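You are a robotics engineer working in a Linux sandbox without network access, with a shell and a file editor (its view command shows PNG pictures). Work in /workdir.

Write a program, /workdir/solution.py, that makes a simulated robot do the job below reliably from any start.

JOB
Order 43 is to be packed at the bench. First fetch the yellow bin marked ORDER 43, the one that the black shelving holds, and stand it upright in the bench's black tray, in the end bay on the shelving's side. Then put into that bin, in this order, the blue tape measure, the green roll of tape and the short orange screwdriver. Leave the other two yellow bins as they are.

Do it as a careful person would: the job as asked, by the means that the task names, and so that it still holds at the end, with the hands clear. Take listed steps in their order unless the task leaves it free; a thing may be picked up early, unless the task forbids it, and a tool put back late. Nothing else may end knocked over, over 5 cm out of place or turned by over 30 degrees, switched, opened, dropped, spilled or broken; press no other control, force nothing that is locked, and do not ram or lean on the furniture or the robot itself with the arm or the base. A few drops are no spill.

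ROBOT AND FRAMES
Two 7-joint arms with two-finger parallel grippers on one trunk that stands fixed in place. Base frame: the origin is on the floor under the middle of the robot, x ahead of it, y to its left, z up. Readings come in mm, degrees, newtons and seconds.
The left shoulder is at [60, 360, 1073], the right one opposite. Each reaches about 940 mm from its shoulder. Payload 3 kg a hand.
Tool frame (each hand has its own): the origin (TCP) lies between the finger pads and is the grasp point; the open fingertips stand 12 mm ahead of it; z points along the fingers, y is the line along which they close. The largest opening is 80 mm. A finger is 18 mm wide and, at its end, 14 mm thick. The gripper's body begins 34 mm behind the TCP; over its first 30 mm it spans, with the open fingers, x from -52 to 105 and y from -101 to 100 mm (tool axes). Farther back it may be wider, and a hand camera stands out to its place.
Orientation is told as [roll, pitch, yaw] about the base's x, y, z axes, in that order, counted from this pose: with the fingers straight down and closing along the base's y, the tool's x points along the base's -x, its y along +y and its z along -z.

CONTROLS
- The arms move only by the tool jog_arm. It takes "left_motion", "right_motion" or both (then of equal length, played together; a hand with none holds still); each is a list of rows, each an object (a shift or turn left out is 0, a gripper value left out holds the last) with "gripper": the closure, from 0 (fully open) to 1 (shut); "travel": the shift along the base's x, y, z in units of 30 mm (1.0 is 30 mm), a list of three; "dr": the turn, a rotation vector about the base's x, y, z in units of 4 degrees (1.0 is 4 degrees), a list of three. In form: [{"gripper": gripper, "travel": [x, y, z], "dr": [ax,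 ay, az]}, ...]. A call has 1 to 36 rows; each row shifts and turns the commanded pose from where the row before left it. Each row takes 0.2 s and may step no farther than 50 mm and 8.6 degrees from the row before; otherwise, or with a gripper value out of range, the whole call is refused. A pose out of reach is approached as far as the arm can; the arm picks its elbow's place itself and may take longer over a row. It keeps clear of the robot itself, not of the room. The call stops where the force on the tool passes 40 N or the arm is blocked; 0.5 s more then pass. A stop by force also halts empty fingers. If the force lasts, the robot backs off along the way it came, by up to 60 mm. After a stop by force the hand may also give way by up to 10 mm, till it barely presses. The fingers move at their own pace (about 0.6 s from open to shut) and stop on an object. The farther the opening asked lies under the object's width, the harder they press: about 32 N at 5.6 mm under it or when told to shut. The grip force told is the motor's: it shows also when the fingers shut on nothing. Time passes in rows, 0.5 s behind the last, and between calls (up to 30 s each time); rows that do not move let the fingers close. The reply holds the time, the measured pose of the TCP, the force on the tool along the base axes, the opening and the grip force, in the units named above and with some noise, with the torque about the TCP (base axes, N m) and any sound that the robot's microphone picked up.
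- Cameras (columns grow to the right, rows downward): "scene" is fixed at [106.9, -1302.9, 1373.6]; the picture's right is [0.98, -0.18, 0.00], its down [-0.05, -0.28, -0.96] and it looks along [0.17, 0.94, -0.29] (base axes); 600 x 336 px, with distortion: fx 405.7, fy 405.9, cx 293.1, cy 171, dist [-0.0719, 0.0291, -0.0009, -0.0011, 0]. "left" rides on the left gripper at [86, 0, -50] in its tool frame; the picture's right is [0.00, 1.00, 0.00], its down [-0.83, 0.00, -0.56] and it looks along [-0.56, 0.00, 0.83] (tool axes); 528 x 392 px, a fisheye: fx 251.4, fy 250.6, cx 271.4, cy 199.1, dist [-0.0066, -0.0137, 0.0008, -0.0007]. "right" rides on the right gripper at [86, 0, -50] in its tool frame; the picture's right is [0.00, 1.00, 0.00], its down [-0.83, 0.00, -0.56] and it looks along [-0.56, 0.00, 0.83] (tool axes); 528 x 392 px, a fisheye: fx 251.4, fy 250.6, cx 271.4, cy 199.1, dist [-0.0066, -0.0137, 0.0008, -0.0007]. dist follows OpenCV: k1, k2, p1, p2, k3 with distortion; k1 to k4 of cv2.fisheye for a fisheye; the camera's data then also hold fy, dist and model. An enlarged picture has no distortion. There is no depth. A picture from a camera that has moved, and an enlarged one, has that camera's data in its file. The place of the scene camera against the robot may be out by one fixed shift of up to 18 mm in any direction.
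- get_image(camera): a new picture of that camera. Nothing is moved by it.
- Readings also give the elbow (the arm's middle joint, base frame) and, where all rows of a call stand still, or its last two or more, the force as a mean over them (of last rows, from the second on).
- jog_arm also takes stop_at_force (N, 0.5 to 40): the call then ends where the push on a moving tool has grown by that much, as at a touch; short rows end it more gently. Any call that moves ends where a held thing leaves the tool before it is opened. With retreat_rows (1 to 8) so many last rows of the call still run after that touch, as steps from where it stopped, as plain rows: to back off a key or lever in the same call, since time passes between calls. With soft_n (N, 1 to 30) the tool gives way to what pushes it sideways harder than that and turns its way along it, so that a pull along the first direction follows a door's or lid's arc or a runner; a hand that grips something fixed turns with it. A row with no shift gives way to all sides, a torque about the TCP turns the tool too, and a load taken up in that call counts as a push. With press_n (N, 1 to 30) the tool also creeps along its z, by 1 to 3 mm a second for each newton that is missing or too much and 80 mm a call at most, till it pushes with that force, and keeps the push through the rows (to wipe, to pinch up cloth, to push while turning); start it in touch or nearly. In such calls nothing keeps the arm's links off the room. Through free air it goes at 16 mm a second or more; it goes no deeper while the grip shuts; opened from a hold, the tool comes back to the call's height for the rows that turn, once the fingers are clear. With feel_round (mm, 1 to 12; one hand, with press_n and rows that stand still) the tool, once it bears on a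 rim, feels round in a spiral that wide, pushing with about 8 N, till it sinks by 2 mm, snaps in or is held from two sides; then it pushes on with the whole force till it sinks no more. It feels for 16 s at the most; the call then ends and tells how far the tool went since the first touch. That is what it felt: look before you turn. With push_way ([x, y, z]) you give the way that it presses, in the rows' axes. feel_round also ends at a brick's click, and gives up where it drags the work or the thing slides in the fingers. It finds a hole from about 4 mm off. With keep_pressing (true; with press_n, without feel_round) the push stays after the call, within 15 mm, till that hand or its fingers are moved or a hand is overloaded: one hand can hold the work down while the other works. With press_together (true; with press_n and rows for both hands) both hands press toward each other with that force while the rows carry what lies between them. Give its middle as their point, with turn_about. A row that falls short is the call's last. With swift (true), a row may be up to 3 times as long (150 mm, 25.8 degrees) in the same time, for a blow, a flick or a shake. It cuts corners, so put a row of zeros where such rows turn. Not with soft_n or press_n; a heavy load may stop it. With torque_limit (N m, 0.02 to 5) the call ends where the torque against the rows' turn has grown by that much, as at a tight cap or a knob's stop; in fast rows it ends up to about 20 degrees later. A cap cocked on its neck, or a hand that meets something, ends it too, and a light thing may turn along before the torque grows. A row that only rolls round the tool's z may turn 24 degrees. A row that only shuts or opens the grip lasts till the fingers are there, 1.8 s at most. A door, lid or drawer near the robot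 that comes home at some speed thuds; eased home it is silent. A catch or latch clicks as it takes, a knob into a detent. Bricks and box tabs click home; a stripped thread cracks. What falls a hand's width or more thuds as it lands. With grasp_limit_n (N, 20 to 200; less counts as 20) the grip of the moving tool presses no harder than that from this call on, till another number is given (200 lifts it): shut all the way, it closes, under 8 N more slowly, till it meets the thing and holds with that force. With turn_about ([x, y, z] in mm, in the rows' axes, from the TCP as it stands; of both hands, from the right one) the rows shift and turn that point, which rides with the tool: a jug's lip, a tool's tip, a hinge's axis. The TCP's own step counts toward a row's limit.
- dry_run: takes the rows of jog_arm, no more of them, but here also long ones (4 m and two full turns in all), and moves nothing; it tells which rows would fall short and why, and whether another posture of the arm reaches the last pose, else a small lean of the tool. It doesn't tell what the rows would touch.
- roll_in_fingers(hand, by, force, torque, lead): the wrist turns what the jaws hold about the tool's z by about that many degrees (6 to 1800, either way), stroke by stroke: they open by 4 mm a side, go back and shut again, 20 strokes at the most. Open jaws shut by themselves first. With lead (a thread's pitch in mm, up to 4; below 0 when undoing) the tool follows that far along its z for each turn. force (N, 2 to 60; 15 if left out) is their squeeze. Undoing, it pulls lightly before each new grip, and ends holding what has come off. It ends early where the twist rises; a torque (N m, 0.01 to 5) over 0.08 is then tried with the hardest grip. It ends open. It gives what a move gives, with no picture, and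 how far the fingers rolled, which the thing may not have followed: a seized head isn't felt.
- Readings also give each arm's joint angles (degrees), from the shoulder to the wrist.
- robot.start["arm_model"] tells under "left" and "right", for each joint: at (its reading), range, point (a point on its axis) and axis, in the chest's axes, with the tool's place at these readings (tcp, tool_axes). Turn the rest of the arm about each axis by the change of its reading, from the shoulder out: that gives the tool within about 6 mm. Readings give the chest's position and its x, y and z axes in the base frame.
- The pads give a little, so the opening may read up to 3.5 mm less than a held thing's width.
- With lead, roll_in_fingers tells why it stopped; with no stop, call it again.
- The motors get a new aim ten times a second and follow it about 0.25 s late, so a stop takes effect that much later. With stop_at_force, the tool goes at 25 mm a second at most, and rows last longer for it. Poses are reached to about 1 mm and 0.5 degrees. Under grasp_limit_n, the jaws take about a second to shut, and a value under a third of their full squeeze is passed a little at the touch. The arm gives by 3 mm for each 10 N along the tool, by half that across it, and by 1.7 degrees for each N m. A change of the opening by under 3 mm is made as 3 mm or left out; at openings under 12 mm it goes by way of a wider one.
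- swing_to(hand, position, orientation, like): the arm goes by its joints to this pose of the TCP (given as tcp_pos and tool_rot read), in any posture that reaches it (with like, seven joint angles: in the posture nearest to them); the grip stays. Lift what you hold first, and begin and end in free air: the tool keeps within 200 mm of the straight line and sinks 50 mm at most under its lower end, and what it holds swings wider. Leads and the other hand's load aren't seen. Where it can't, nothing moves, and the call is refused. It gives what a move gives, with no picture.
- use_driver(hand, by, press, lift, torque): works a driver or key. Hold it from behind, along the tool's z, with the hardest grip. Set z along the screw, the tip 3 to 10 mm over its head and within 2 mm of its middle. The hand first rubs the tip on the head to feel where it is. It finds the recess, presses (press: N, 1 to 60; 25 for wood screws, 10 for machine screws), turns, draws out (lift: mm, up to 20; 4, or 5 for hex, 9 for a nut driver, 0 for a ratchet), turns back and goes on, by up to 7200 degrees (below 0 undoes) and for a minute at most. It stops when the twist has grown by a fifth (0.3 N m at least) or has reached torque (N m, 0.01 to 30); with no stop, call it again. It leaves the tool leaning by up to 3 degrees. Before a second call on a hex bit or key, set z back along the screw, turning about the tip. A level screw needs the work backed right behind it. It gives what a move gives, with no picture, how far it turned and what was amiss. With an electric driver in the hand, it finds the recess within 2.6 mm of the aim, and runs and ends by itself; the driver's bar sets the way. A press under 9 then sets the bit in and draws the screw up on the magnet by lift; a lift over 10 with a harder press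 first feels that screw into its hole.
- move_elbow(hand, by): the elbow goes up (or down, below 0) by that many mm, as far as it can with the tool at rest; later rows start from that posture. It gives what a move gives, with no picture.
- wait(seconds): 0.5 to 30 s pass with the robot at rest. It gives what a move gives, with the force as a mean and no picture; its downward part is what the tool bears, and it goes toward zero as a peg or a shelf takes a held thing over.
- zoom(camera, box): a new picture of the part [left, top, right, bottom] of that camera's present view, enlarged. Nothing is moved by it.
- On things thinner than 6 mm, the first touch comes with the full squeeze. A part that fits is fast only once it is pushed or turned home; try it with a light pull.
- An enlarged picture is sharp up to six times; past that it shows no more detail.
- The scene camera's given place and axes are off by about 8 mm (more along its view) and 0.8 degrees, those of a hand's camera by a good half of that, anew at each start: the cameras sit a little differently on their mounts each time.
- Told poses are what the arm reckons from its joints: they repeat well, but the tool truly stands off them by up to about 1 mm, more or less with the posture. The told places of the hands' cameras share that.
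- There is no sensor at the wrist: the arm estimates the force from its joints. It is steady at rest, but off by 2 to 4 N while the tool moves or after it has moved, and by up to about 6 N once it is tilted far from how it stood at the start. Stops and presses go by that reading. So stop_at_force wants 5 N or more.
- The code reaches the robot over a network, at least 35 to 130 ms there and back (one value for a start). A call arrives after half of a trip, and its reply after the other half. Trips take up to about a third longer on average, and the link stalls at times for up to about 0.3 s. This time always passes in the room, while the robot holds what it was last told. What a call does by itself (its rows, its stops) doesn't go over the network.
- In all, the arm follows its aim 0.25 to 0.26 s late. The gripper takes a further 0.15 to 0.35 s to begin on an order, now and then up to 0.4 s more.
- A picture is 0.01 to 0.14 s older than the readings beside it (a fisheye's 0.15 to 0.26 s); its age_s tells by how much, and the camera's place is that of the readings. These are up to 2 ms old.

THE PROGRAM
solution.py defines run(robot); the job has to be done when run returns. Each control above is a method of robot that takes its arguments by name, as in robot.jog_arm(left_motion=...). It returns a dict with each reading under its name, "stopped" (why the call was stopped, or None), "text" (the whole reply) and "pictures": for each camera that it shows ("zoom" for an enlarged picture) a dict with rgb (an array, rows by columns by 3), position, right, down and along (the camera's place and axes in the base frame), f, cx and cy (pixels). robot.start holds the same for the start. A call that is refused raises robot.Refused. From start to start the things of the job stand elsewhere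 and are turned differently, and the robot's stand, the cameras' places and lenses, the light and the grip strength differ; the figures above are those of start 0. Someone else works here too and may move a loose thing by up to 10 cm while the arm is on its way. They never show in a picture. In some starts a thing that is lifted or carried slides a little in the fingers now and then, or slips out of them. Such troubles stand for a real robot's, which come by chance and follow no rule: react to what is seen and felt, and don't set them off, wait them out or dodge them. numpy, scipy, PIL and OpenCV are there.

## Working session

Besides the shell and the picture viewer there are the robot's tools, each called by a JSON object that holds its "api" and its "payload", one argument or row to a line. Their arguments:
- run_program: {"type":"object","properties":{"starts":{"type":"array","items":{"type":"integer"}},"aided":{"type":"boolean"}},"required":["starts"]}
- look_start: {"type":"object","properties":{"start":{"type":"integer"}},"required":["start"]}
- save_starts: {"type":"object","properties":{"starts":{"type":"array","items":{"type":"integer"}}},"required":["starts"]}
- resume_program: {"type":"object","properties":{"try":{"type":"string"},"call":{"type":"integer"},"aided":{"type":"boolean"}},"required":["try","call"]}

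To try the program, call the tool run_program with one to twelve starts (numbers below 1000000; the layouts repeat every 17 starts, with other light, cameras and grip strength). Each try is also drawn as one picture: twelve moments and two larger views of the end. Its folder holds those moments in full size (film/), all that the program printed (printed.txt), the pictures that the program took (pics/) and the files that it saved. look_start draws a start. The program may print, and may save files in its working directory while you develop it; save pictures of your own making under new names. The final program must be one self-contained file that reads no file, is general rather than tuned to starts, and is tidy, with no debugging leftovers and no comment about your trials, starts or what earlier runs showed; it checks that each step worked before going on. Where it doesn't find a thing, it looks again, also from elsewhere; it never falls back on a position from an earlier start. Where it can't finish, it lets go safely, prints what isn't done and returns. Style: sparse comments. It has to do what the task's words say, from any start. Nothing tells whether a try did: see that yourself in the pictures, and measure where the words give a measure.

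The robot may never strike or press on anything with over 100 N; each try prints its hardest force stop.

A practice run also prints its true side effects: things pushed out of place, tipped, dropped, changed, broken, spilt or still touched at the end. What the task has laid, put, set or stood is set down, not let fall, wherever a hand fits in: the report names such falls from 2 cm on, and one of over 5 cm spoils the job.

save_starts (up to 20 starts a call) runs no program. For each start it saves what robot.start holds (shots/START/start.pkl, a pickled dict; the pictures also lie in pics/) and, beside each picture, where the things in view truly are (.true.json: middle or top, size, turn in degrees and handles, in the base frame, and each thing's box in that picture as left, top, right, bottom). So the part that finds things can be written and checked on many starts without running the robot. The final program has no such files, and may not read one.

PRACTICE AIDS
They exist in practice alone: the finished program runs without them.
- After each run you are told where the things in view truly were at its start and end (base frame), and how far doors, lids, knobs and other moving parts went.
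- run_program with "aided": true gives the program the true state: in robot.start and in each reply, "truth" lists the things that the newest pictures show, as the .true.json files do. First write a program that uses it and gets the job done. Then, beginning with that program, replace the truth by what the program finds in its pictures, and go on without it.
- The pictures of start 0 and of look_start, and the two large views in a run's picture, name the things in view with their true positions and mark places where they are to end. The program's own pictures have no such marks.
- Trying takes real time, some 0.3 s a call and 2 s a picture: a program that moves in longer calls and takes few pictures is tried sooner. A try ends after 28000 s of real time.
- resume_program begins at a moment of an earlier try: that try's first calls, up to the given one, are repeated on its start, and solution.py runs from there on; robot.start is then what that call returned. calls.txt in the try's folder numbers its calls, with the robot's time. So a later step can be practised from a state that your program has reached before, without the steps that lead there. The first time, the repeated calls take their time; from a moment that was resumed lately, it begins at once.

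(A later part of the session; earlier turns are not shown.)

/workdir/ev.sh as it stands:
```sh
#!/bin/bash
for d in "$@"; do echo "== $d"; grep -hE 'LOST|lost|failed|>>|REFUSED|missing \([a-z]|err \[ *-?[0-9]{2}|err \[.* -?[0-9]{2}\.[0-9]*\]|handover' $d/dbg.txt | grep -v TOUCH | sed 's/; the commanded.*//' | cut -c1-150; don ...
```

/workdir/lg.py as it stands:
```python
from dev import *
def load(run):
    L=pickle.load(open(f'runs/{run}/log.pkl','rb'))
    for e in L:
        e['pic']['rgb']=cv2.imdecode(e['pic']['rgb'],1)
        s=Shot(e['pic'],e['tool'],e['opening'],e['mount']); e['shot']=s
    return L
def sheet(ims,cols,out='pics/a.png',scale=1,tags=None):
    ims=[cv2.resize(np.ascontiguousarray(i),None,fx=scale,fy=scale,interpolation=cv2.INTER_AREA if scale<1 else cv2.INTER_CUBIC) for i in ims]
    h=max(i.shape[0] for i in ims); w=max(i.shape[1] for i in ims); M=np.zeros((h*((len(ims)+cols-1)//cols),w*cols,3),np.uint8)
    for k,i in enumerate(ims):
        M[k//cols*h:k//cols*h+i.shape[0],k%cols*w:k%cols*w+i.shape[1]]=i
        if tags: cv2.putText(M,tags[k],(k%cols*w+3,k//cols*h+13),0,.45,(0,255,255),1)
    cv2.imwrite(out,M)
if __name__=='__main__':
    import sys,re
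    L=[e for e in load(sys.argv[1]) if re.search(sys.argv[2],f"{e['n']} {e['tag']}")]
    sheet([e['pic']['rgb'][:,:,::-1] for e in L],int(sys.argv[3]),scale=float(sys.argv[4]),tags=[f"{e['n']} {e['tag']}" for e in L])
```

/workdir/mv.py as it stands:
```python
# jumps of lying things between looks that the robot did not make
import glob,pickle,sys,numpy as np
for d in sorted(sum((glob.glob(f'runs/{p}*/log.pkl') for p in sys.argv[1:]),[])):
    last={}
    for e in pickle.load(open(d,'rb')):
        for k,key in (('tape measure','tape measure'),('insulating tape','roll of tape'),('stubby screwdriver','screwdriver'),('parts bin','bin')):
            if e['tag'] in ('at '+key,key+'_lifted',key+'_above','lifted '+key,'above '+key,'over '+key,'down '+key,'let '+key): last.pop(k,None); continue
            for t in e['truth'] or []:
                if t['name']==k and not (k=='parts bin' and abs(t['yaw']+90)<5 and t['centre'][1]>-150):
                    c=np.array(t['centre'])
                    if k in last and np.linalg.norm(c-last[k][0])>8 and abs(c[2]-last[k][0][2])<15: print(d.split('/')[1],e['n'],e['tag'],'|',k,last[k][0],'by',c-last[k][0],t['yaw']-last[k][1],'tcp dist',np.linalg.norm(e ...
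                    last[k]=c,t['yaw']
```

```bash
cd /workdir; ./ev.sh runs/023_* | grep -v handover | grep -v 'left the tool'| cut -c1-130; python3 mv.py 023; grep -A14 LOST runs/023_start222/dbg.txt | cut -c1-150 | head -30
```

```text
== runs/023_start212
== runs/023_start213
[139s c81] LOST [ 703.2 -233.1  991.9]
[146s c86] seen tape measure [ 694.9 -277.8  826. ] 98.9 rest 2 fit 0.55 err [12.9 -6.8] 8.9 tilt 67
[184s c113] seen tape measure [ 693.8 -273.3  826. ] -93.6 rest 2 fit 0.60 err [11.8 -2.3] 176.4 tilt 67
[187s c116] seen tape measure [ 652.3 -437.4  826. ] 128.0 rest 0 fit 0.47 err [ -29.7 -166.4] 38.0 tilt 67
[192s c120] seen tape measure [0. 0. 0.] 0.0 rest 0 fit 0 err [-682.  271.] -90.0 tilt 67
[197s c124] seen tape measure [ 695.6 -278.   826. ] 98.8 rest 2 fit 0.55 err [13.6 -7. ] 8.8 tilt 67
[201s c127] seen tape measure [0. 0. 0.] 0.0 rest 0 fit 0 err [-682.  271.] -90.0 tilt 67
[208s c131] seen tape measure [ 691.4 -281.6  826. ] 98.9 rest 2 fit 0.57 err [  9.4 -10.6] 8.9 tilt 67
[215s c135] seen tape measure [ 692.7 -273.6  826. ] -92.9 rest 2 fit 0.62 err [10.7 -2.6] 177.1 tilt 67
[218s c138] seen tape measure [ 699.5 -271.6  826. ] 6.0 rest 1 fit 0.51 err [17.5 -0.6] -84.0 tilt 67
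[384s c245] LOST [793.   22.7 877.1]
== runs/023_start214
== runs/023_start215
[108s c63] LOST [ 727.2 -197.2  917.6]
[133s c79] LOST [ 696.6 -242.   971.4]
[232s c140] LOST [ 680.  -127.6  938.7]
[322s c197] LOST [812.9  -6.2 913.1]
== runs/023_start216
== runs/023_start217
== runs/023_start218
== runs/023_start219
[213s c118] LOST [ 870.4 -102.6  887.5]
== runs/023_start220
[133s c80] LOST [ 742.6 -153.4  953.1]
== runs/023_start221
== runs/023_start222
[108s c63] LOST [ 896.3 -143.1  913.8]
[143s c83] LOST [ 653.1 -257.5 1117.8]
[222s c136] bin grasp failed 47.60
[257s c163] bin grasp failed 47.60
[293s c190] bin grasp failed 47.60
[323s c211] bin grasp failed 47.60
[353s c232] bin grasp failed 47.60
[388s c257] bin grasp failed 47.60
[418s c278] bin grasp failed 47.60
[448s c299] bin grasp failed 47.60
[478s c320] bin grasp failed 47.60
[507s c341] bin grasp failed 47.60
[537s c362] bin grasp failed 47.60
== runs/023_start228
023_start212 155 seen screwdriver | stubby screwdriver [870.  24. 842.] by [-164.   60.    0.] -31.0 tcp dist 92.0
023_start213 73 seen tape measure | tape measure [ 843. -157.  859.] by [-59.  42.   0.] 0.0 tcp dist 108.0
023_start213 86 seen tape measure | tape measure [ 784. -115.  859.] by [-102. -156.   -5.] -14.0 tcp dist 297.0
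023_start213 238 seen screwdriver | stubby screwdriver [882.  35. 842.] by [-93. -34.   0.] 11.0 tcp dist 86.0
023_start214 129 seen screwdriver | stubby screwdriver [887. -19. 842.] by [-103.  -57.    0.] 0.0 tcp dist 94.0
023_start215 102 seen tape measure | tape measure [ 765. -261.  842.] by [ 18. 103.   0.] 0.0 tcp dist 93.0
023_start215 145 seen roll of tape | insulating tape [692.  29. 835.] by [ -46. -219.    0.] -28.0 tcp dist 268.0
023_start215 207 seen screwdriver | stubby screwdriver [861.  45. 842.] by [-45. -34.   0.] 13.0 tcp dist 294.0
023_start215 241 seen screwdriver | stubby screwdriver [816.  11. 842.] by [-34.  -9.   0.] 1.0 tcp dist 90.0
023_start216 73 seen tape measure | tape measure [ 856. -219.  859.] by [-71.  63.   0.] 0.0 tcp dist 109.0
023_start217 119 seen roll of tape | insulating tape [839. 179. 835.] by [-54. -43.   0.] 0.0 tcp dist 101.0
023_start217 176 seen screwdriver | stubby screwdriver [898.  23. 842.] by [-113.  -91.    0.] -31.0 tcp dist 92.0
023_start218 72 seen bin | parts bin [ 384. -301.  877.] by [47. -4.  0.] 0.0 tcp dist 289.0
023_start219 123 seen screwdriver | stubby screwdriver [863. -83. 842.] by [-24.  34.   0.] 0.0 tcp dist 296.0
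023_start219 143 seen screwdriver | stubby screwdriver [839. -49. 842.] by [-53. -21.   0.] -8.0 tcp dist 93.0
023_start220 72 seen tape measure | tape measure [ 687. -150.  859.] by [65. 43.  0.] 0.0 tcp dist 108.0
023_start220 90 seen tape measure | tape measure [ 781. -107.  842.] by [  6. -71.   0.] -3.0 tcp dist 87.0
023_start220 159 seen roll of tape | insulating tape [882. 179. 835.] by [ -46. -124.    0.] 0.0 tcp dist 101.0
023_start220 202 seen screwdriver | stubby screwdriver [681.  -3. 842.] by [ 68. -63.   0.] -30.0 tcp dist 92.0
023_start221 81 seen tape measure | tape measure [ 889. -117.  859.] by [-95.  54.   0.] 87.0 tcp dist 109.0
023_start221 170 seen screwdriver | stubby screwdriver [721. 172. 842.] by [ 33. -78.   0.] 30.0 tcp dist 86.0
023_start222 69 seen tape measure | tape measure [ 906. -148.  859.] by [-9.  8.  0.] -16.0 tcp dist 310.0
023_start222 88 seen tape measure | parts bin [ 480. -254.  877.] by [-46.  -2.   0.] 4.0 tcp dist 411.0
023_start228 130 seen screwdriver | stubby screwdriver [911. -83. 842.] by [-77.  59.   0.] 61.0 tcp dist 101.0
[108s c63] LOST [ 896.3 -143.1  913.8]
[116s c69] seen tape measure [ 893.4 -141.7  826. ] 151.6 rest 0 fit 0.58 err [-3.6 -1.7] -9.4 tilt 1
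[116s c69] seen roll of tape [ 815.2 -202.3  826. ] 64.1 rest 0 fit 0.84 err [-0.8  2.7] -0.0 tilt 0
[116s c69] seen screwdriver [728.9 -83.9 826. ] -109.5 rest 0 fit 0.81 err [-1.1  3.1] -0.5 tilt 0
[116s c69] pick tape measure right True cost 7.98 [ 893.4 -141.7  878. ] [151.6  25.    0. ] [  20.6   53.7   -2.    58.2  -21.1   52.9 -121.4]
[126s c74] seen tape measure [ 896.  -138.9  826. ] 160.5 rest 0 fit 0.77 err [-1.   1.1] -0.5 tilt 1
[126s c74] pick tape measure right True cost 9.97 [ 896.  -138.9  878. ] [160.5  25.    0. ] [  18.6   51.3   -0.1   63.1  -20.7   47.3 -130.4]
[129s c77] seen tape measure [ 896.2 -138.9  826. ] 160.4 rest 0 fit 0.73 err [-0.8  1.1] -0.6 tilt 1
[129s c77] pick tape measure right True cost 9.90 [ 896.2 -138.9  878. ] [160.4  25.    0. ] [  18.6   51.3   -0.1   63.   -20.6   47.4 -130.3]
[136s c80] grip 32.00 21.30
[140s c83] >> swing_to heard: thud | stopped (right hand): the held thing left the tool; the commanded pose is now the measured one
[143s c83] LOST [ 653.1 -257.5 1117.8]
[149s c88] seen tape measure [ 602.5 -212.1  814. ] -92.3 rest 2 fit 0.86 err [-1.5  1.9] 177.7 tilt 90
[149s c88] seen roll of tape [ 815.4 -202.   826. ] 15.3 rest 0 fit 0.84 err [-0.6  3. ] -0.0 tilt 0
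[149s c88] seen screwdriver [729.5 -83.7 826. ] -108.4 rest 0 fit 0.80 err [-0.5  3.3] 0.6 tilt 0
[161s c94] seen bin [ 434.7 -252.8  814. ] -176.5 rest 0 fit 0.98 err [0.7 3.2] -0.5 tilt 0
[169s c99] seen bin [ 434.7 -253.6  814. ] -176.3 rest 0 fit 0.98 err [0.7 2.4] -0.3 tilt 0
[172s c102] seen bin [ 434.4 -253.9  814. ] -176.1 rest 0 fit 0.97 err [0.4 2.1] -0.1 tilt 0
[178s c105] bin grip 3.10 21.30
[182s c108] >> jog_arm stopped in row 4 (right hand): TOUCH; 
[184s c108] lowered right above goal [ 0.4 -0.2 40.1] expected 10
[184s c109] >> jog_arm stopped in row 5 (right hand): TOUCH; 
[199s c117] seen bin [ 485.4 -243.   814. ] -175.9 rest 0 fit 0.90 err [6.4 8. ] 3.1 tilt 11
[207s c122] seen bin [ 470.3 -252.2  814. ] 179.7 rest 0 fit 0.89 err [-8.7 -1.2] -1.3 tilt 11
[210s c125] seen bin [ 471.3 -251.2  814. ] -180.0 rest 0 fit 0.89 err [-7.7 -0.2] -1.0 tilt 11
[212s c128] seen bin [ 479.  -251.9  814. ] 177.6 rest 0 fit 0.87 err [ 0.  -0.9] -3.4 tilt 11
```

View /workdir/runs/023_start222/film.png

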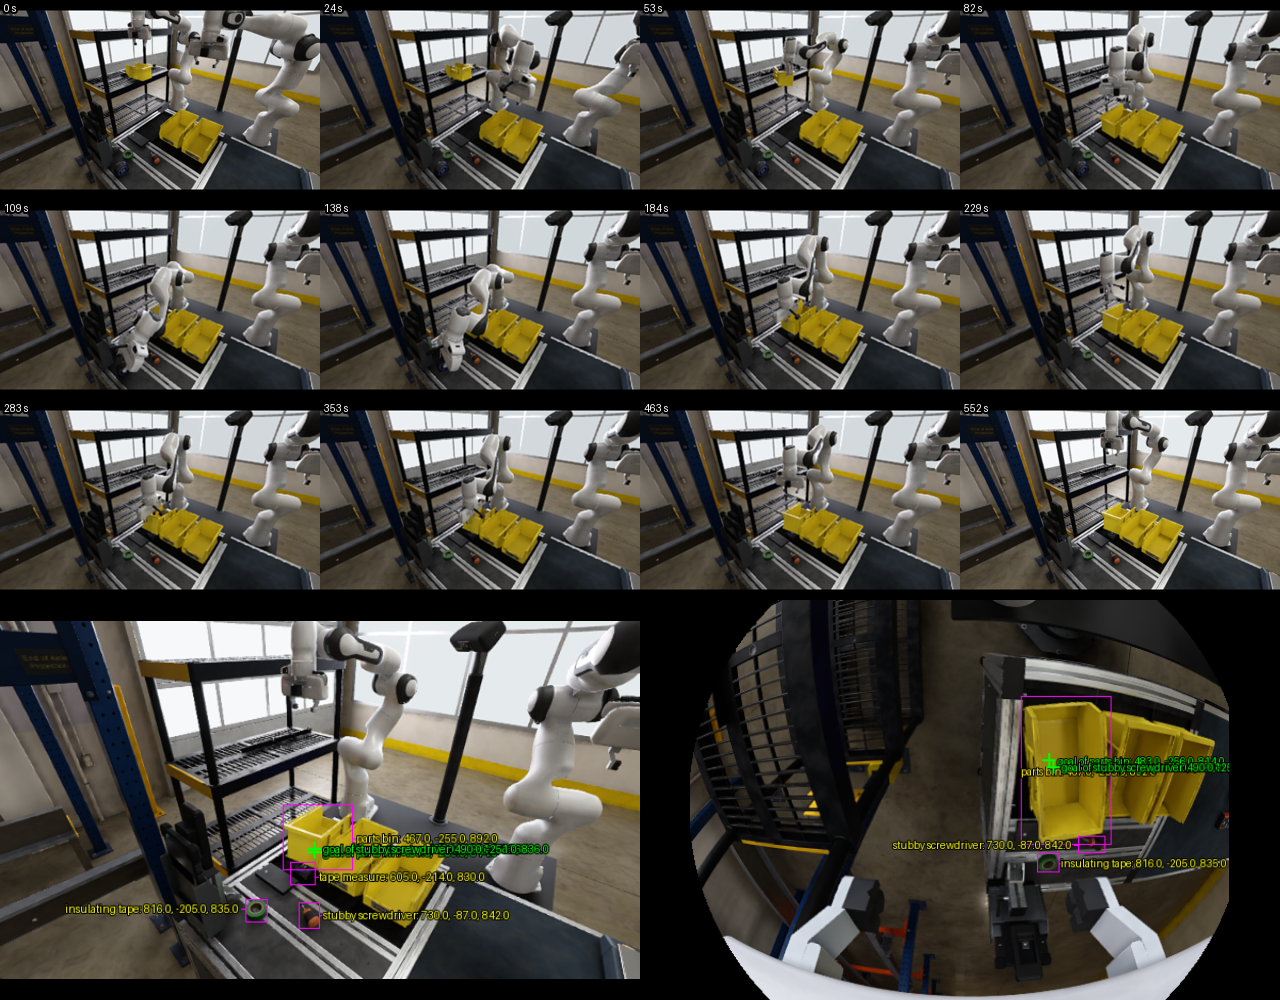

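```bash
cd /workdir; python3 lg.py 023_start213 '^(86|113|116|124|127|131|135|138) seen tape' 4 .75; sed -n '/c86\]/,/c150\]/p' runs/023_start213/dbg.txt | grep -v 'seen roll\|seen scr' | cut -c1-140
```

```text
[146s c86] seen tape measure [ 694.9 -277.8  826. ] 98.9 rest 2 fit 0.55 err [12.9 -6.8] 8.9 tilt 67
[146s c86] pick tape measure right True cost 7.90 [ 694.9 -277.8  845. ] [-171.1   10.     0. ] [   3.    18.7    4.4  118.2   -2.    33.1 -
[155s c91] seen tape measure [ 688.1 -270.1  836. ] 88.5 rest 2 fit 0.58 err [6.1 0.9] -1.5 tilt 67
[155s c91] pick tape measure right True cost 4.60 [ 688.1 -270.1  855. ] [88.5 15.   0. ] [ 15.9  25.7  -2.7 102.2 -15.9  57.1 -65.7]
[162s c97] seen tape measure [ 689.2 -267.7  826. ] 85.8 rest 2 fit 0.66 err [7.2 3.3] -4.2 tilt 67
[162s c97] pick tape measure right True cost 12.70 [ 689.2 -267.7  845. ] [175.8  20.    0. ] [ -30.1   19.5   37.8  126.4  -40.7   22.7 -13
[168s c101] seen tape measure [ 684.4 -274.7  826. ] -172.9 rest 1 fit 0.54 err [ 2.4 -3.7] 97.1 tilt 67
[168s c101] pick tape measure right False cost 8.28 [ 684.4 -274.7  849. ] [-172.9   10.    -8. ] [  -2.3   17.2    8.   120.1   10.6   33.6
[172s c105] seen tape measure [ 684.  -273.3  826. ] -179.3 rest 1 fit 0.43 err [ 2.  -2.3] 90.7 tilt 67
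[172s c105] pick tape measure right False cost 6.69 [ 684.  -273.3  845. ] [10.7 10.   0. ] [ 9.4 30.6 -1.5 94.   0.3 65.4 -2.9]
[184s c113] seen tape measure [ 693.8 -273.3  826. ] -93.6 rest 2 fit 0.60 err [11.8 -2.3] 176.4 tilt 67
[184s c113] pick tape measure right True cost 6.39 [ 693.8 -273.3  845. ] [-3.6  5.   0. ] [-0.2 28.2  8.7 99.  -3.7 58.  13.3]
[187s c116] seen tape measure [ 652.3 -437.4  826. ] 128.0 rest 0 fit 0.47 err [ -29.7 -166.4] 38.0 tilt 67
[187s c116] pick tape measure right True cost 2.28 [ 652.3 -437.4  878. ] [-52.  15.   0.] [-17.2  24.    6.3 100.    7.8  67.8  37.2]
[192s c120] seen tape measure [0. 0. 0.] 0.0 rest 0 fit 0 err [-682.  271.] -90.0 tilt 67
[197s c124] seen tape measure [ 695.6 -278.   826. ] 98.8 rest 2 fit 0.55 err [13.6 -7. ] 8.8 tilt 67
[201s c127] seen tape measure [0. 0. 0.] 0.0 rest 0 fit 0 err [-682.  271.] -90.0 tilt 67
[208s c131] seen tape measure [ 691.4 -281.6  826. ] 98.9 rest 2 fit 0.57 err [  9.4 -10.6] 8.9 tilt 67
[208s c131] pick tape measure right False cost 8.16 [ 691.4 -281.6  845. ] [-1.1 10.   0. ] [ 3.3 31.7  3.9 92.3 -0.7 66.   8.2]
[215s c135] seen tape measure [ 692.7 -273.6  826. ] -92.9 rest 2 fit 0.62 err [10.7 -2.6] 177.1 tilt 67
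[215s c135] pick tape measure right True cost 5.75 [ 692.7 -273.6  845. ] [-2.9 10.   0. ] [ 3.1 32.1  4.8 91.7 -0.8 66.1 10.7]
[218s c138] seen tape measure [ 699.5 -271.6  826. ] 6.0 rest 1 fit 0.51 err [17.5 -0.6] -84.0 tilt 67
[218s c138] pick tape measure right True cost 4.08 [ 699.5 -271.6  845. ] [-174.   10.    0.] [  12.2   19.5   -4.3  117.     1.9   33.6 -17
[229s c146] seen tape measure [ 686.2 -273.   836. ] 173.8 rest 1 fit 0.54 err [ 4.2 -2. ] 83.8 tilt 67
[229s c146] pick tape measure right True cost 2.29 [ 686.2 -273.   855. ] [173.8  10.    0. ] [  23.9   17.3  -15.6  119.4    3.4   34.3 -16
[232s c149] seen tape measure [ 686.4 -269.6  836. ] 92.4 rest 2 fit 0.45 err [4.4 1.4] 2.4 tilt 67
[232s c149] pick tape measure right True cost 5.35 [ 686.4 -269.6  855. ] [-177.6   15.     0. ] [   9.2   14.6   -0.7  125.    -3.3   25.6 
[239s c152] grip 72.00 22.70
[252s c161] seen bin [ 433.8 -303.7  814. ] 179.8 rest 0 fit 0.94 err [0.8 0.3] -0.2 tilt 0
[252s c161] drop [[50. 20. 42.]] [89.8 15.   0. ] -19.00
[261s c165] lowered right above goal [-0.9 -0.5 -0.2] expected -19.00
[270s c172] seen bin [ 432.9 -303.6  814. ] 179.8 rest 0 fit 0.92 err [-0.1  0.4] -0.2 tilt 0
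[270s c172] in bin tape measure 1 0.22
[270s c172] pick roll of tape right True cost 2.29 [692.5 -62.5 845.1] [123.1  10.    0. ] [ 28.2  33.7   0.4  91.2 -12.5  55.  -87.4]
[275s c176] pick roll of tape right True cost 0.25 [692.3 -61.9 845.1] [126.3  10.    0. ] [ 27.6  33.3   1.1  92.  -13.   54.1 -90.2]
[278s c179] pick roll of tape right True cost 0.37 [692.4 -62.  845.1] [123.8  10.    0. ] [ 28.1  33.6   0.5  91.3 -12.6  54.8 -88. ]
[285s c182] grip 59.80 22.70
[293s c188] seen bin [ 432.9 -304.   814. ] 179.6 rest 0 fit 0.90 err [-0.1 -0. ] -0.4 tilt 0
[293s c188] drop [[-9. 26. 36.]] [89.6 20.   0. ] -8.94
[299s c191] >> jog_arm stopped in row 6 (right hand): TOUCH; 
[300s c191] lowered right above goal [ 0.3 -0.  27. ] expected -8.94
[309s c198] seen bin [ 432.8 -303.4  814. ] 179.9 rest 0 fit 0.89 err [-0.2  0.6] -0.1 tilt 0
[309s c198] in bin roll of tape 1 0.30
[309s c198] pick screwdriver left False cost 24.20 [890.2  59.3 849. ] [107.9  50.   -8. ] [-16.7  64.6  45.1  72.2  12.1  28.7  92.5]
[328s c211] mount left [-0.8 -0.3 -2.3  0.3  0.1  0.2] 0.97
[334s c216] pick screwdriver left False cost 21.57 [890.3  59.6 849. ] [108.4  50.   -8. ] [-16.8  64.3  45.   72.7  12.3  28.   92.7]
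[338s c219] pick screwdriver left False cost 22.05 [890.5  59.1 849. ] [108.7  50.   -8. ] [-16.7  64.2  44.9  73.   12.4  27.5  93. ]
[346s c222] grip 42.20 21.60
[346s c222] handover [792.6  28.6 849. ] [108.7  50.   -8. ]
[355s c228] >> jog_arm stopped in row 10 (left hand): TOUCH; 
[358s c228] lowered left above goal [-0.6 -0.6  3.7] expected 4
[361s c230] pick screwdriver right True cost 6.82 [792.6  28.6 845. ] [-111.3   25.     0. ] [ 45.5  52.3 -33.1  72.5  55.9  53.  106.7]
[373s c238] pick screwdriver right True cost 2.39 [793.8  27.5 845. ] [-99.6  25.    0. ] [ 40.4  55.5 -30.8  64.5  54.4  60.7  97.5]
[376s c241] pick screwdriver right True cost 2.11 [793.3  27.8 845. ] [-99.4  25.    0. ] [ 40.5  55.5 -30.8  64.6  54.5  60.8  97.4]
[383s c244] grip 35.20 23.10
[383s c245] >> jog_arm stopped in row 6 (right hand): the held thing left the tool; the commanded pose is now the measured one
[384s c245] LOST [793.   22.7 877.1]
[392s c251] pick screwdriver right True cost 3.99 [794.   26.8 845. ] [-97.5  20.    0. ] [ 37.2  57.3 -26.2  57.8  44.3  63.6 102.7]
[397s c255] pick screwdriver right True cost 1.79 [794.5  27.  845. ] [-97.7  20.    0. ] [ 37.1  57.4 -26.1  57.7  44.1  63.5 103. ]
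[400s c258] pick screwdriver right True cost 2.09 [794.5  27.7 845. ] [-97.8  20.    0. ] [ 37.1  57.4 -26.   57.7  44.   63.4 103.2]
[407s c261] grip 35.50 23.00
[418s c268] seen bin [ 432.9 -304.1  814. ] 179.6 rest 0 fit 0.85 err [-0.1 -0.1] -0.4 tilt 0
[418s c268] drop [[-9. 34. 34.]] [89.6 25.   0. ] -9.17
[424s c271] >> jog_arm stopped in row 8 (right hand): TOUCH; 
[426s c271] lowered right above goal [ 0.1  0.4 16.9] expected -9.17
[435s c278] seen bin [ 432.6 -303.4  814. ] 179.8 rest 0 fit 0.89 err [-0.4  0.6] -0.2 tilt 0
[435s c278] in bin screwdriver 2 0.33
[439s c280] cpu 34.16
```

View /workdir/pics/a.png

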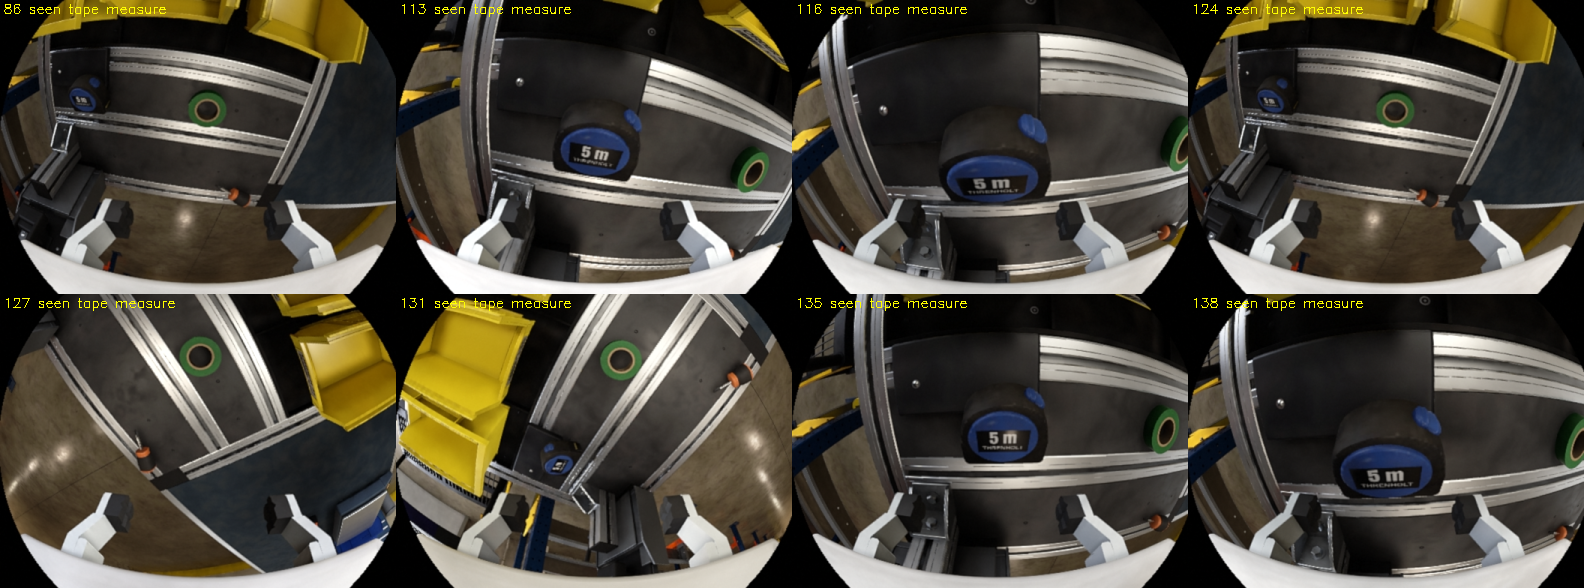

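```bash
cd /workdir; ls; ls src; wc -l src/*.py; cat build.sh
```

```text
ba.py
binfit.pkl
build.sh
colstat.py
common.py
cs.py
dev.py
dev_old.py
ed1.py
ed2.py
ed3.py
ed4.py
ed5.py
ed6.py
ed7.py
ev.sh
ex.py
f2.py
fam.py
fitbin.py
fitin.py
fititems.py
kin.py
lg.py
lib.py
mont.py
mv.py
o1.txt
o2.txt
ov.py
pics
reg.py
reg2.py
runs
shots
simik.py
sl.py
solution.py
src
src_v1
src_v2
start0
summ.py
t1.py
t10.py
t11.py
t12.py
t13.py
t14.py
t15.py
t16.py
t17.py
t18.py
t19.py
t2.py
t20.py
t3.py
t4.py
t5.py
t6.py
t7.py
t8.py
t9.py
t_arm.py
v1.py
a_geo.py
b_things.py
c_arm.py
d_see.py
e_rig.py
f_plan.py
g_job.py
z_dbg.py
  109 src/a_geo.py
  113 src/b_things.py
  118 src/c_arm.py
  224 src/d_see.py
   61 src/e_rig.py
  219 src/f_plan.py
  421 src/g_job.py
   60 src/z_dbg.py
 1325 total
#!/bin/bash
cd /workdir/src
F="a_geo.py b_things.py c_arm.py d_see.py e_rig.py f_plan.py g_job.py"
if [ "$1" = final ]; then cat $F | grep -v '#DBG' | python3 -c "import sys; sys.stdout.write(sys.stdin.read().rstrip()+'\n')" > ../solution.py
elif [ "$1" = light ]; then cat $F z_dbg.py | grep -v 'rig.shot(.*#DBG' > ../solution.py
else cat $F z_dbg.py > ../solution.py; fi
cat $F z_dbg.py > ../dev.py
python3 -m pyflakes ../solution.py 2>/dev/null; python3 -c "import ast;ast.parse(open('../solution.py').read())"
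```

```bash
cd /workdir; cat src/g_job.py
```

```text
# ---------------------------------------------------------------- the job

PAIR_YS = -83.5, 83.5
PAIR = Thing('pair of bins', 'yellow', 215, [(points + [0, y, 0], True) for y in PAIR_YS for points, _ in BIN.pieces],
             NO_BALLS, [(pose(), [])])
PAIR_TO_BAY = np.array([13.5, -255.5, -TRAY])
BIN_IN_BAY = pose((0, 0, TRAY), turn(180))
BAY_HALF = 165, 82


class Job:
    def __init__(self, robot):
        self.rig = Rig(robot)
        self.cell = Cell(self.rig)
        self.calibrated = set()
        self.done = set()
        self.floor_hidden = 0.

    # ---- moving

    def travel(self, hand, goal, load=NO_BALLS, skip=None):
        """Goes to a posture through free air; False if it was stopped."""
        balls = np.vstack([hand_balls(self.rig.opening(hand)), load])
        return all(self.rig.swing(hand, q) for q in self.cell.way(hand, goal, balls, skip))

    def go(self, hand, goal):
        if not (self.travel(hand, goal) or self.travel(hand, goal)):
            raise Trouble(f'the {hand} arm was stopped on its way')

    def parked(self, hand):
        return tool_pose((330, 1.25 * self.rig.arms[hand].shoulder[1], 1300))

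    def park(self, hand):
        goal = self.parked(hand)
        if distance(self.rig.tool(hand), goal) > 30:
            self.go(hand, self.cell.posture(hand, goal[None], hand_balls(80)))

    def look(self, hand, point, yaws, pitches, distances):
        self.go(hand, self.cell.outlook(hand, np.asarray(point, float), yaws, pitches, distances))
        return self.rig.shot(hand)

    def looks(self, hand, outlooks, pitches, distances):
        """Yields each point that the camera can be aimed at, with its picture."""
        for point, yaws in outlooks:
            try:
                yield point, self.look(hand, point, yaws, pitches, distances)
            except Trouble:
                continue

    def lower(self, hand, goal, touch_height):
        """Goes down to a touch or the goal, slowly near the height expected; how far above that height it ended."""
        near = shifted(goal, (max(touch_height, 0) + 10) * UP)
        if self.rig.tool(hand)[2, 3] < near[2, 3] or self.rig.jog(hand, near, 5, touch=9):
            self.rig.jog(hand, goal, 1.5, touch=6)
        dbg('lowered', hand, 'above goal', (self.rig.tool(hand) - goal)[:3, 3], 'expected', touch_height)  #DBG
        return (self.rig.tool(hand) - goal)[2, 3] - max(touch_height, 0)

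    def let_go(self, hand, opening=80):
        self.rig.grip(hand, opening)
        self.rig.jog(hand, backed(self.rig.tool(hand), HOVER), 12)
        if opening < 80:
            self.rig.grip(hand, 80)

    def withdraw(self):
        """Sets down whatever a hand still holds, and takes both hands clear."""
        rig = self.rig
        for hand in OTHER:
            try:
                if rig.opening(hand) > 1 and rig.state[f'{hand}_grasp_force'] > 5:
                    if rig.jog(hand, shifted(rig.tool(hand), (DECK - rig.tool(hand)[2, 3]) * UP), 4, touch=7):
                        raise Trouble('there is nothing under it to set its load on')
                    self.let_go(hand, min(rig.opening(hand) + 40, 80))
                elif rig.opening(hand) < 75:
                    rig.grip(hand, 80)
                self.park(hand)
            except (Trouble, rig.robot.Refused) as trouble:
                print(f'The {hand} hand could not be taken clear: {trouble}.')

    # ---- finding

    def survey(self):
        """Finds the two standing bins and from them the end bay, and calibrates the right camera on them."""
        rig, cell = self.rig, self.cell
        for hand in OTHER:
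            level = self.parked(hand)
            level[2, 3] = max(level[2, 3], rig.tool(hand)[2, 3] + 20)
            rig.jog(hand, level, 35)
        outlooks = [(np.array([x, y, 900]), (0, -20)) for x, y in ((430, -50), (600, -150), (450, 150), (350, -250))]
        for point, shot in self.looks('right', outlooks, (10, 20), (520,)):
            spot, _, fit = locate(PAIR, shot, point, TRAY, 220, (-8, 0, 8))
            dbg('pair', spot[:3, 3], heading(spot), fit)  #DBG
            if fit > .75:
                break
        else:
            raise Trouble('the tray was not found')
        cell.other_bins = [spot @ pose((0, y, 0)) for y in PAIR_YS]
        cell.bay = pose(spot[:3, 3] + PAIR_TO_BAY)
        self.calibrate('right', [shot], (-80, 90, 170))
        cell.bay = pose(np.mean(cell.other_bins, 0)[:3, 3] + PAIR_TO_BAY)
        dbg('bay', cell.bay[:3, 3], [(T[:3, 3], heading(T)) for T in cell.other_bins])  #DBG

    def calibrate(self, hand, shots, yaws):
        cell = self.cell
        middle = np.mean(cell.other_bins, 0)[:3, 3] + 90 * UP
        for yaw, away in zip(yaws, (400, 300, 340)):
            shots.append(self.look(hand, middle, (yaw, yaw + 20, yaw - 20), (12, 24, 0), (away, away + 60)))
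        for shot in shots: dbg_shot('cal', shot, self)  #DBG
        bins = cell.other_bins + ([cell.pose_of(BIN)] if BIN in self.done else [])
        mount, bins, fit = calibrate(shots, bins, bool(self.calibrated))
        dbg('mount', hand, mount, fit)  #DBG
        if fit < .8:
            raise Trouble(f'the {hand} camera could not be calibrated')
        self.rig.mounts[hand], cell.other_bins = mount, bins[:2]
        self.calibrated.add(hand)

    def spot_bin(self, shot, place, floor, spread, yaws=range(0, 360, 15)):
        beside = [(T, BIN.pieces) for T in self.cell.other_bins]
        spot, _, fit = locate(BIN, shot, place, floor, spread, yaws, beside)
        dbg_seen(BIN, shot, spot, 0, fit, self)  #DBG
        if fit > .7:
            self.cell.lying[BIN] = spot, 0
        return fit > .7

    def check_bin(self, shot):
        """Looks for the bin about where it was last."""
        spot = self.cell.pose_of(BIN)
        return self.spot_bin(shot, spot[:3, 3], spot[2, 3], 110, heading(spot) + np.arange(-30, 31, 10))

    def find_bin(self):
        shelf = [(self.cell.bay_point(x, -520, SHELF + 70), (-90, -70, -110)) for x in (-310, -60, -500)]
        tray = [(self.cell.bay_point(0, 0, TRAY + 70), yaws) for yaws in ((70, 50), (0, -20))]
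        on_shelf = BIN not in self.cell.lying or self.cell.pose_of(BIN)[2, 3] == SHELF
        for point, shot in self.looks('right', shelf + tray if on_shelf else tray + shelf, (0, -12, 12), (370, 430)):
            if self.spot_bin(shot, point, point[2] - 70, 170):
                return
        raise Trouble('the bin was not found')

    def spot_item(self, item, shot, near=None, least=.4):
        """Looks for the item at the patches of its colour and notes it; the fit, or 0 if that is under the least."""
        cell = self.cell
        places = shot.patches(item.colour, cell.bay, np.arange(-160, 560, 3), np.arange(-130, 680, 3), DECK + 25)
        if near is not None:
            places = [place for place in places if np.linalg.norm((place - near)[:2]) < 150]
        found = [locate(item, shot, place, cell.floor_under(place), 30) for place in places[:4]]
        spot, rest, fit = max(found, key=lambda result: result[2], default=(pose(), 0, 0))
        dbg_seen(item, shot, spot, rest, fit, self)  #DBG
        if fit < least:
            return 0
        cell.lying[item] = spot, rest
        return fit

    def find_item(self, item):
        """Looks over the deck from several sides, noting all the items that are still to be packed."""
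        self.park('left')
        outlooks = [(self.cell.bay_point(x, y, DECK + 20), yaws) for x, y, yaws in (
            (330, 250, (10, 30)), (330, 380, (60, 90)), (300, 100, (-60, -40)), (200, 150, (170, 150)),
            (100, 250, (90, 60)))]
        best = {other: .35 for other in ITEMS if other not in self.done}
        for _, shot in self.looks('right', outlooks, (0, 12, -12), (340, 400)):
            best = {other: max(fit, self.spot_item(other, shot, least=fit)) for other, fit in best.items()}
            if best[item] > .55:
                break
        if item not in self.cell.lying:
            raise Trouble(f'the {item.name} was not found')

    def seen_in_bin(self, item):
        """Looks into the bin for the item's colour, or for a part of the floor that is newly hidden."""
        middle = self.cell.pose_of(BIN)[:3, 3] + 20 * UP
        floor = grid(np.arange(-100, 110, 4), np.arange(-48, 49, 4), [12]).T
        for _, shot in self.looks('right', [(middle, yaws) for yaws in ((90, 70), (0, -20))], (34, 26), (330, 380)):
            self.check_bin(shot)
            T = self.cell.pose_of(BIN)
            coloured = shot.patches(item.colour, T, np.arange(-112, 120, 2), np.arange(-56, 57, 2), 30)
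            hidden = 1 - shot.sample(shot.mask('yellow'), placed(T, floor)[None]).mean()
            dbg('in bin', item.name, len(coloured), hidden)  #DBG
            if coloured or hidden > self.floor_hidden + .05:
                self.floor_hidden = hidden
                return True
        return False

    # ---- the bin

    def bin_in_bay(self):
        T = self.cell.in_bay_axes(self.cell.pose_of(BIN))
        return (np.abs(placed(T, block(*BIN_OUTLINE[0]))[:, :2]) < BAY_HALF).all() and T[2, 3] < SHELF

    def take_bin(self):
        """Grips the bin's back wall under the lip and lifts it; False if that failed."""
        rig, cell = self.rig, self.cell
        leans = np.array([8, 12, 16, 20, 26]) - (0 if cell.pose_of(BIN)[2, 3] == SHELF else 6)
        for _ in range(6):
            grasps = cell.pose_of(BIN) @ tool_pose(BIN_GRIP, 90, 0, -leans)
            index, hover, _ = cell.approaches('right', grasps, leans / 2, hand_balls(48), BIN)
            if index is None:
                raise Trouble('the bin stands where the hand cannot take it')
            grasp = grasps[index]
            if distance(rig.tool('right'), backed(grasp, 50)) < 6:
                break
            if distance(rig.tool('right'), backed(grasp, HOVER)) < 15:
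                rig.jog('right', backed(grasp, 50))
            else:
                self.go('right', hover)
            if not self.check_bin(rig.shot('right')):
                return False
        else:
            return False
        rig.grip('right', 48)
        if rig.jog('right', grasp, 4, touch=9):
            rig.grip('right', 0)
            dbg('bin grip', rig.opening('right'), rig.state['right_grasp_force'])  #DBG
            if self.holds_bin():
                rig.jog('right', shifted(grasp, self.bin_lift() * UP), 6)
                dbg_shot('bin_lifted', rig.shot('right'), self)  #DBG
                if self.holds_bin():
                    return True
        dbg('bin grasp failed', rig.opening('right'))  #DBG
        self.let_go('right', 48)
        return False

    def bin_lift(self):
        """A bin with things in it is slid, not lifted."""
        return 3 if self.done - {BIN} else 38

    def holds_bin(self):
        return 1.2 < self.rig.opening('right') < 12

    def set_bin(self):
        rig, cell = self.rig, self.cell
        load = balls_at(BIN_HELD, BIN.balls)
        goal = cell.bay @ BIN_IN_BAY @ np.linalg.inv(BIN_HELD)
        if distance(rig.tool('right'), goal) > 150:
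            above = cell.posture('right', shifted(goal, 190 * UP)[None], np.vstack([hand_balls(0), load]), skip=BIN)
            arrived = any(self.holds_bin() and self.travel('right', above, load, BIN) for _ in range(2))
            if not self.holds_bin():
                dbg('bin lost', rig.opening('right'))  #DBG
                rig.grip('right', 80)
                return
            if not arrived:
                raise Trouble('the arm was stopped with the bin')
        dbg_shot('bin_above', rig.shot('right'), self)  #DBG
        rig.jog('right', shifted(goal, self.bin_lift() * UP), 8)
        if self.lower('right', shifted(goal, -10 * UP), 10) > 12:     # it hangs askew and has to settle
            rig.jog('right', shifted(goal, 3 * UP), 3, touch=20)
        cell.lying[BIN] = cell.bay @ BIN_IN_BAY, 0
        self.let_go('right', 48)

    def stand_bin(self):
        """Takes the bin from where it was last seen, until it is seen to stand in its bay."""
        for _ in range(6):
            if self.bin_in_bay():
                self.done.add(BIN)
                return
            self.done.discard(BIN)
            self.park('left')
            if self.take_bin():
                self.set_bin()
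            self.find_bin()
        raise Trouble('the bin could not be stood in its bay')

    # ---- the items

    def reach_for(self, item):
        """Brings a hand just before the item, looking anew at each halt; the pick, or None if the item is lost."""
        rig, cell = self.rig, self.cell
        seen_by = None
        for _ in range(9):
            pick = cell.best_pick(item, seen_by)
            hand, near = pick.hand, backed(pick.grasp, 50)
            dbg('pick', item.name, hand, pick.direct, 'cost', pick.cost, pick.grasp[:3, 3], dbg_angles(pick.grasp), pick.hover)  #DBG
            at_hand = hand == seen_by and np.abs(rig.joints(hand) - pick.hover).max() < 25
            if at_hand and distance(rig.tool(hand), near) < 15:
                rig.jog(hand, near)
                return pick
            if at_hand and distance(rig.tool(hand), backed(pick.grasp, HOVER)) < 35:
                rig.jog(hand, near, 12)
            else:
                if seen_by:
                    rig.jog(seen_by, shifted(rig.tool(seen_by), 30 * UP))
                self.park(OTHER[hand])
                if hand not in self.calibrated:
                    self.calibrate(hand, [], (-90, 0, 90))
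                self.go(hand, pick.hover)
            if not self.spot_item(item, rig.shot(hand), cell.pose_of(item)[:3, 3]):
                break
            seen_by = hand
        del cell.lying[item]
        return None

    def grasp(self, item, pick):
        """Goes in and grips, noting in the pick how the item is held; False if it is not."""
        rig, hand = self.rig, pick.hand
        if rig.jog(hand, pick.grasp, 3, touch=8):
            dbg_shot('at ' + item.name, rig.shot(hand), self)  #DBG
            rig.grip(hand, 0)
            dbg('grip', rig.opening(hand), rig.state[hand + '_grasp_force'])  #DBG
            excess = rig.opening(hand) - pick.width
            if -8 < excess < (6 if pick.direct else 20):
                if excess > 3:      # it has not turned square to the fingers
                    pick.held = np.linalg.inv(pick.grasp) @ self.cell.pose_of(item)
                pick.width = rig.opening(hand)
                return True
        dbg('grasp failed', rig.opening(hand))  #DBG
        self.let_go(hand)
        del self.cell.lying[item]
        return False

    def slipped(self, pick):
        """Whether the fingers have lost their item; if so they are opened."""
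        lost = self.rig.opening(pick.hand) < .45 * pick.width or 'left the tool' in (self.rig.state['stopped'] or '')
        if lost:
            dbg('LOST', self.rig.tool(pick.hand)[:3, 3])  #DBG
            self.rig.grip(pick.hand, 80)
        return lost

    def lift(self, item, pick):
        del self.cell.lying[item]
        self.rig.jog(pick.hand, shifted(backed(pick.grasp, 15), 25 * UP), 6)
        if self.slipped(pick):
            self.rig.jog(pick.hand, backed(pick.grasp, HOVER), 12)
            return False
        dbg_shot('lifted ' + item.name, self.rig.shot(pick.hand), self)  #DBG
        return True

    def carry(self, item, pick, goal):
        """Takes the held item to a posture; False if it slipped out."""
        for _ in range(3):
            arrived = self.travel(pick.hand, goal, balls_at(pick.held, item.balls))
            if self.slipped(pick):
                return False
            if arrived:
                return True
        raise Trouble(f'the arm was stopped with the {item.name}')

    def hand_over(self, item, pick):
        """Moves the gripped item to where the right hand can take it for the bin."""
        rig, cell, hand = self.rig, self.cell, pick.hand
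        goal, hover, spot = cell.handover(item, pick)
        dbg('handover', goal[:3, 3], dbg_angles(goal))  #DBG
        rest = cell.lying[item][1]
        if self.lift(item, pick) and self.carry(item, pick, hover):
            if rig.jog(hand, shifted(goal, 35 * UP), 12):
                dbg_shot('over ' + item.name, rig.shot(hand), self)  #DBG
                self.lower(hand, shifted(goal, -4 * UP), 4)
            if not self.slipped(pick):
                cell.lying[item] = spot, rest
            self.let_go(hand)

    def put_in(self, item, pick):
        """Sets the gripped item down in the bin, by a way that passes over neither of the other bins."""
        rig, cell = self.rig, self.cell
        load = balls_at(pick.held, item.balls)
        above = cell.drop(item, pick.held, pick.width)[0]
        gate = shifted(above, (cell.bay_point(235, 20, 0) - above[:3, 3]) * [1, 1, 0])
        if not self.lift(item, pick):
            return
        balls = np.vstack([hand_balls(pick.width), load])
        if not self.carry(item, pick, cell.posture('right', gate[None], balls, least=10)):
            return
        if self.carry(item, pick, cell.posture('right', above[None], balls, least=10)):
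            for _ in range(3):
                self.check_bin(rig.shot('right', load))
                dbg_shot('above ' + item.name, rig.shot('right'), self)  #DBG
                above, goal, touch = cell.drop(item, pick.held, pick.width)
                dbg('drop', placed(np.linalg.inv(cell.pose_of(BIN)), goal[None, :3, 3]), dbg_angles(goal), touch)  #DBG
                if rig.jog('right', above) and rig.jog('right', shifted(goal, 45 * UP), 5, touch=9):
                    self.lower('right', goal, touch)
                if rig.opening('right') < .45 * pick.width or distance(rig.tool('right'), goal) < max(touch, 0) + 30:
                    break
                rig.jog('right', above, 10)
            else:
                raise Trouble(f'the {item.name} met something on its way into the bin')
            dbg_shot('down ' + item.name, rig.shot('right'), self)  #DBG
            rig.grip('right', min(rig.opening('right') + LOOSE, 80))
            dbg_shot('let ' + item.name, rig.shot('right'), self)  #DBG
            rig.jog('right', shifted(rig.tool('right'), 45 * UP), 8)
            rig.jog('right', above, 12)
            rig.grip('right', 80)
        if self.seen_in_bin(item):
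            self.done.add(item)

    def pack(self, item):
        for _ in range(10):
            if item not in self.cell.lying:
                self.find_item(item)
            pick = self.reach_for(item)
            if pick and self.grasp(item, pick):
                (self.put_in if pick.direct else self.hand_over)(item, pick)
            if item in self.done:
                return
        raise Trouble(f'the {item.name} could not be put into the bin')

    def work(self):
        """Does whatever is still to be done, with a fresh look at everything loose."""
        for item in ITEMS:
            self.cell.lying.pop(item, None)
        if 'right' not in self.calibrated:
            self.survey()
        self.find_bin()
        self.stand_bin()
        for item in ITEMS:
            if item not in self.done:
                self.pack(item)
                self.stand_bin()


def run(robot):
    job = Job(robot)
    dbg_start(job)  #DBG
    for _ in range(3):
        try:
            job.work()
            break
        except (Trouble, robot.Refused) as trouble:
            print(f'Trouble: {trouble}.')
        except Exception:  #DBG
            import traceback; traceback.print_exc(); break  #DBG
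        finally:
            job.withdraw()
    undone = [thing.name for thing in (BIN, *ITEMS) if thing not in job.done]
    print(f'Not in place: {", ".join(undone)}.' if undone else 'Order 43 is packed.')
    dbg_end()  #DBG
```

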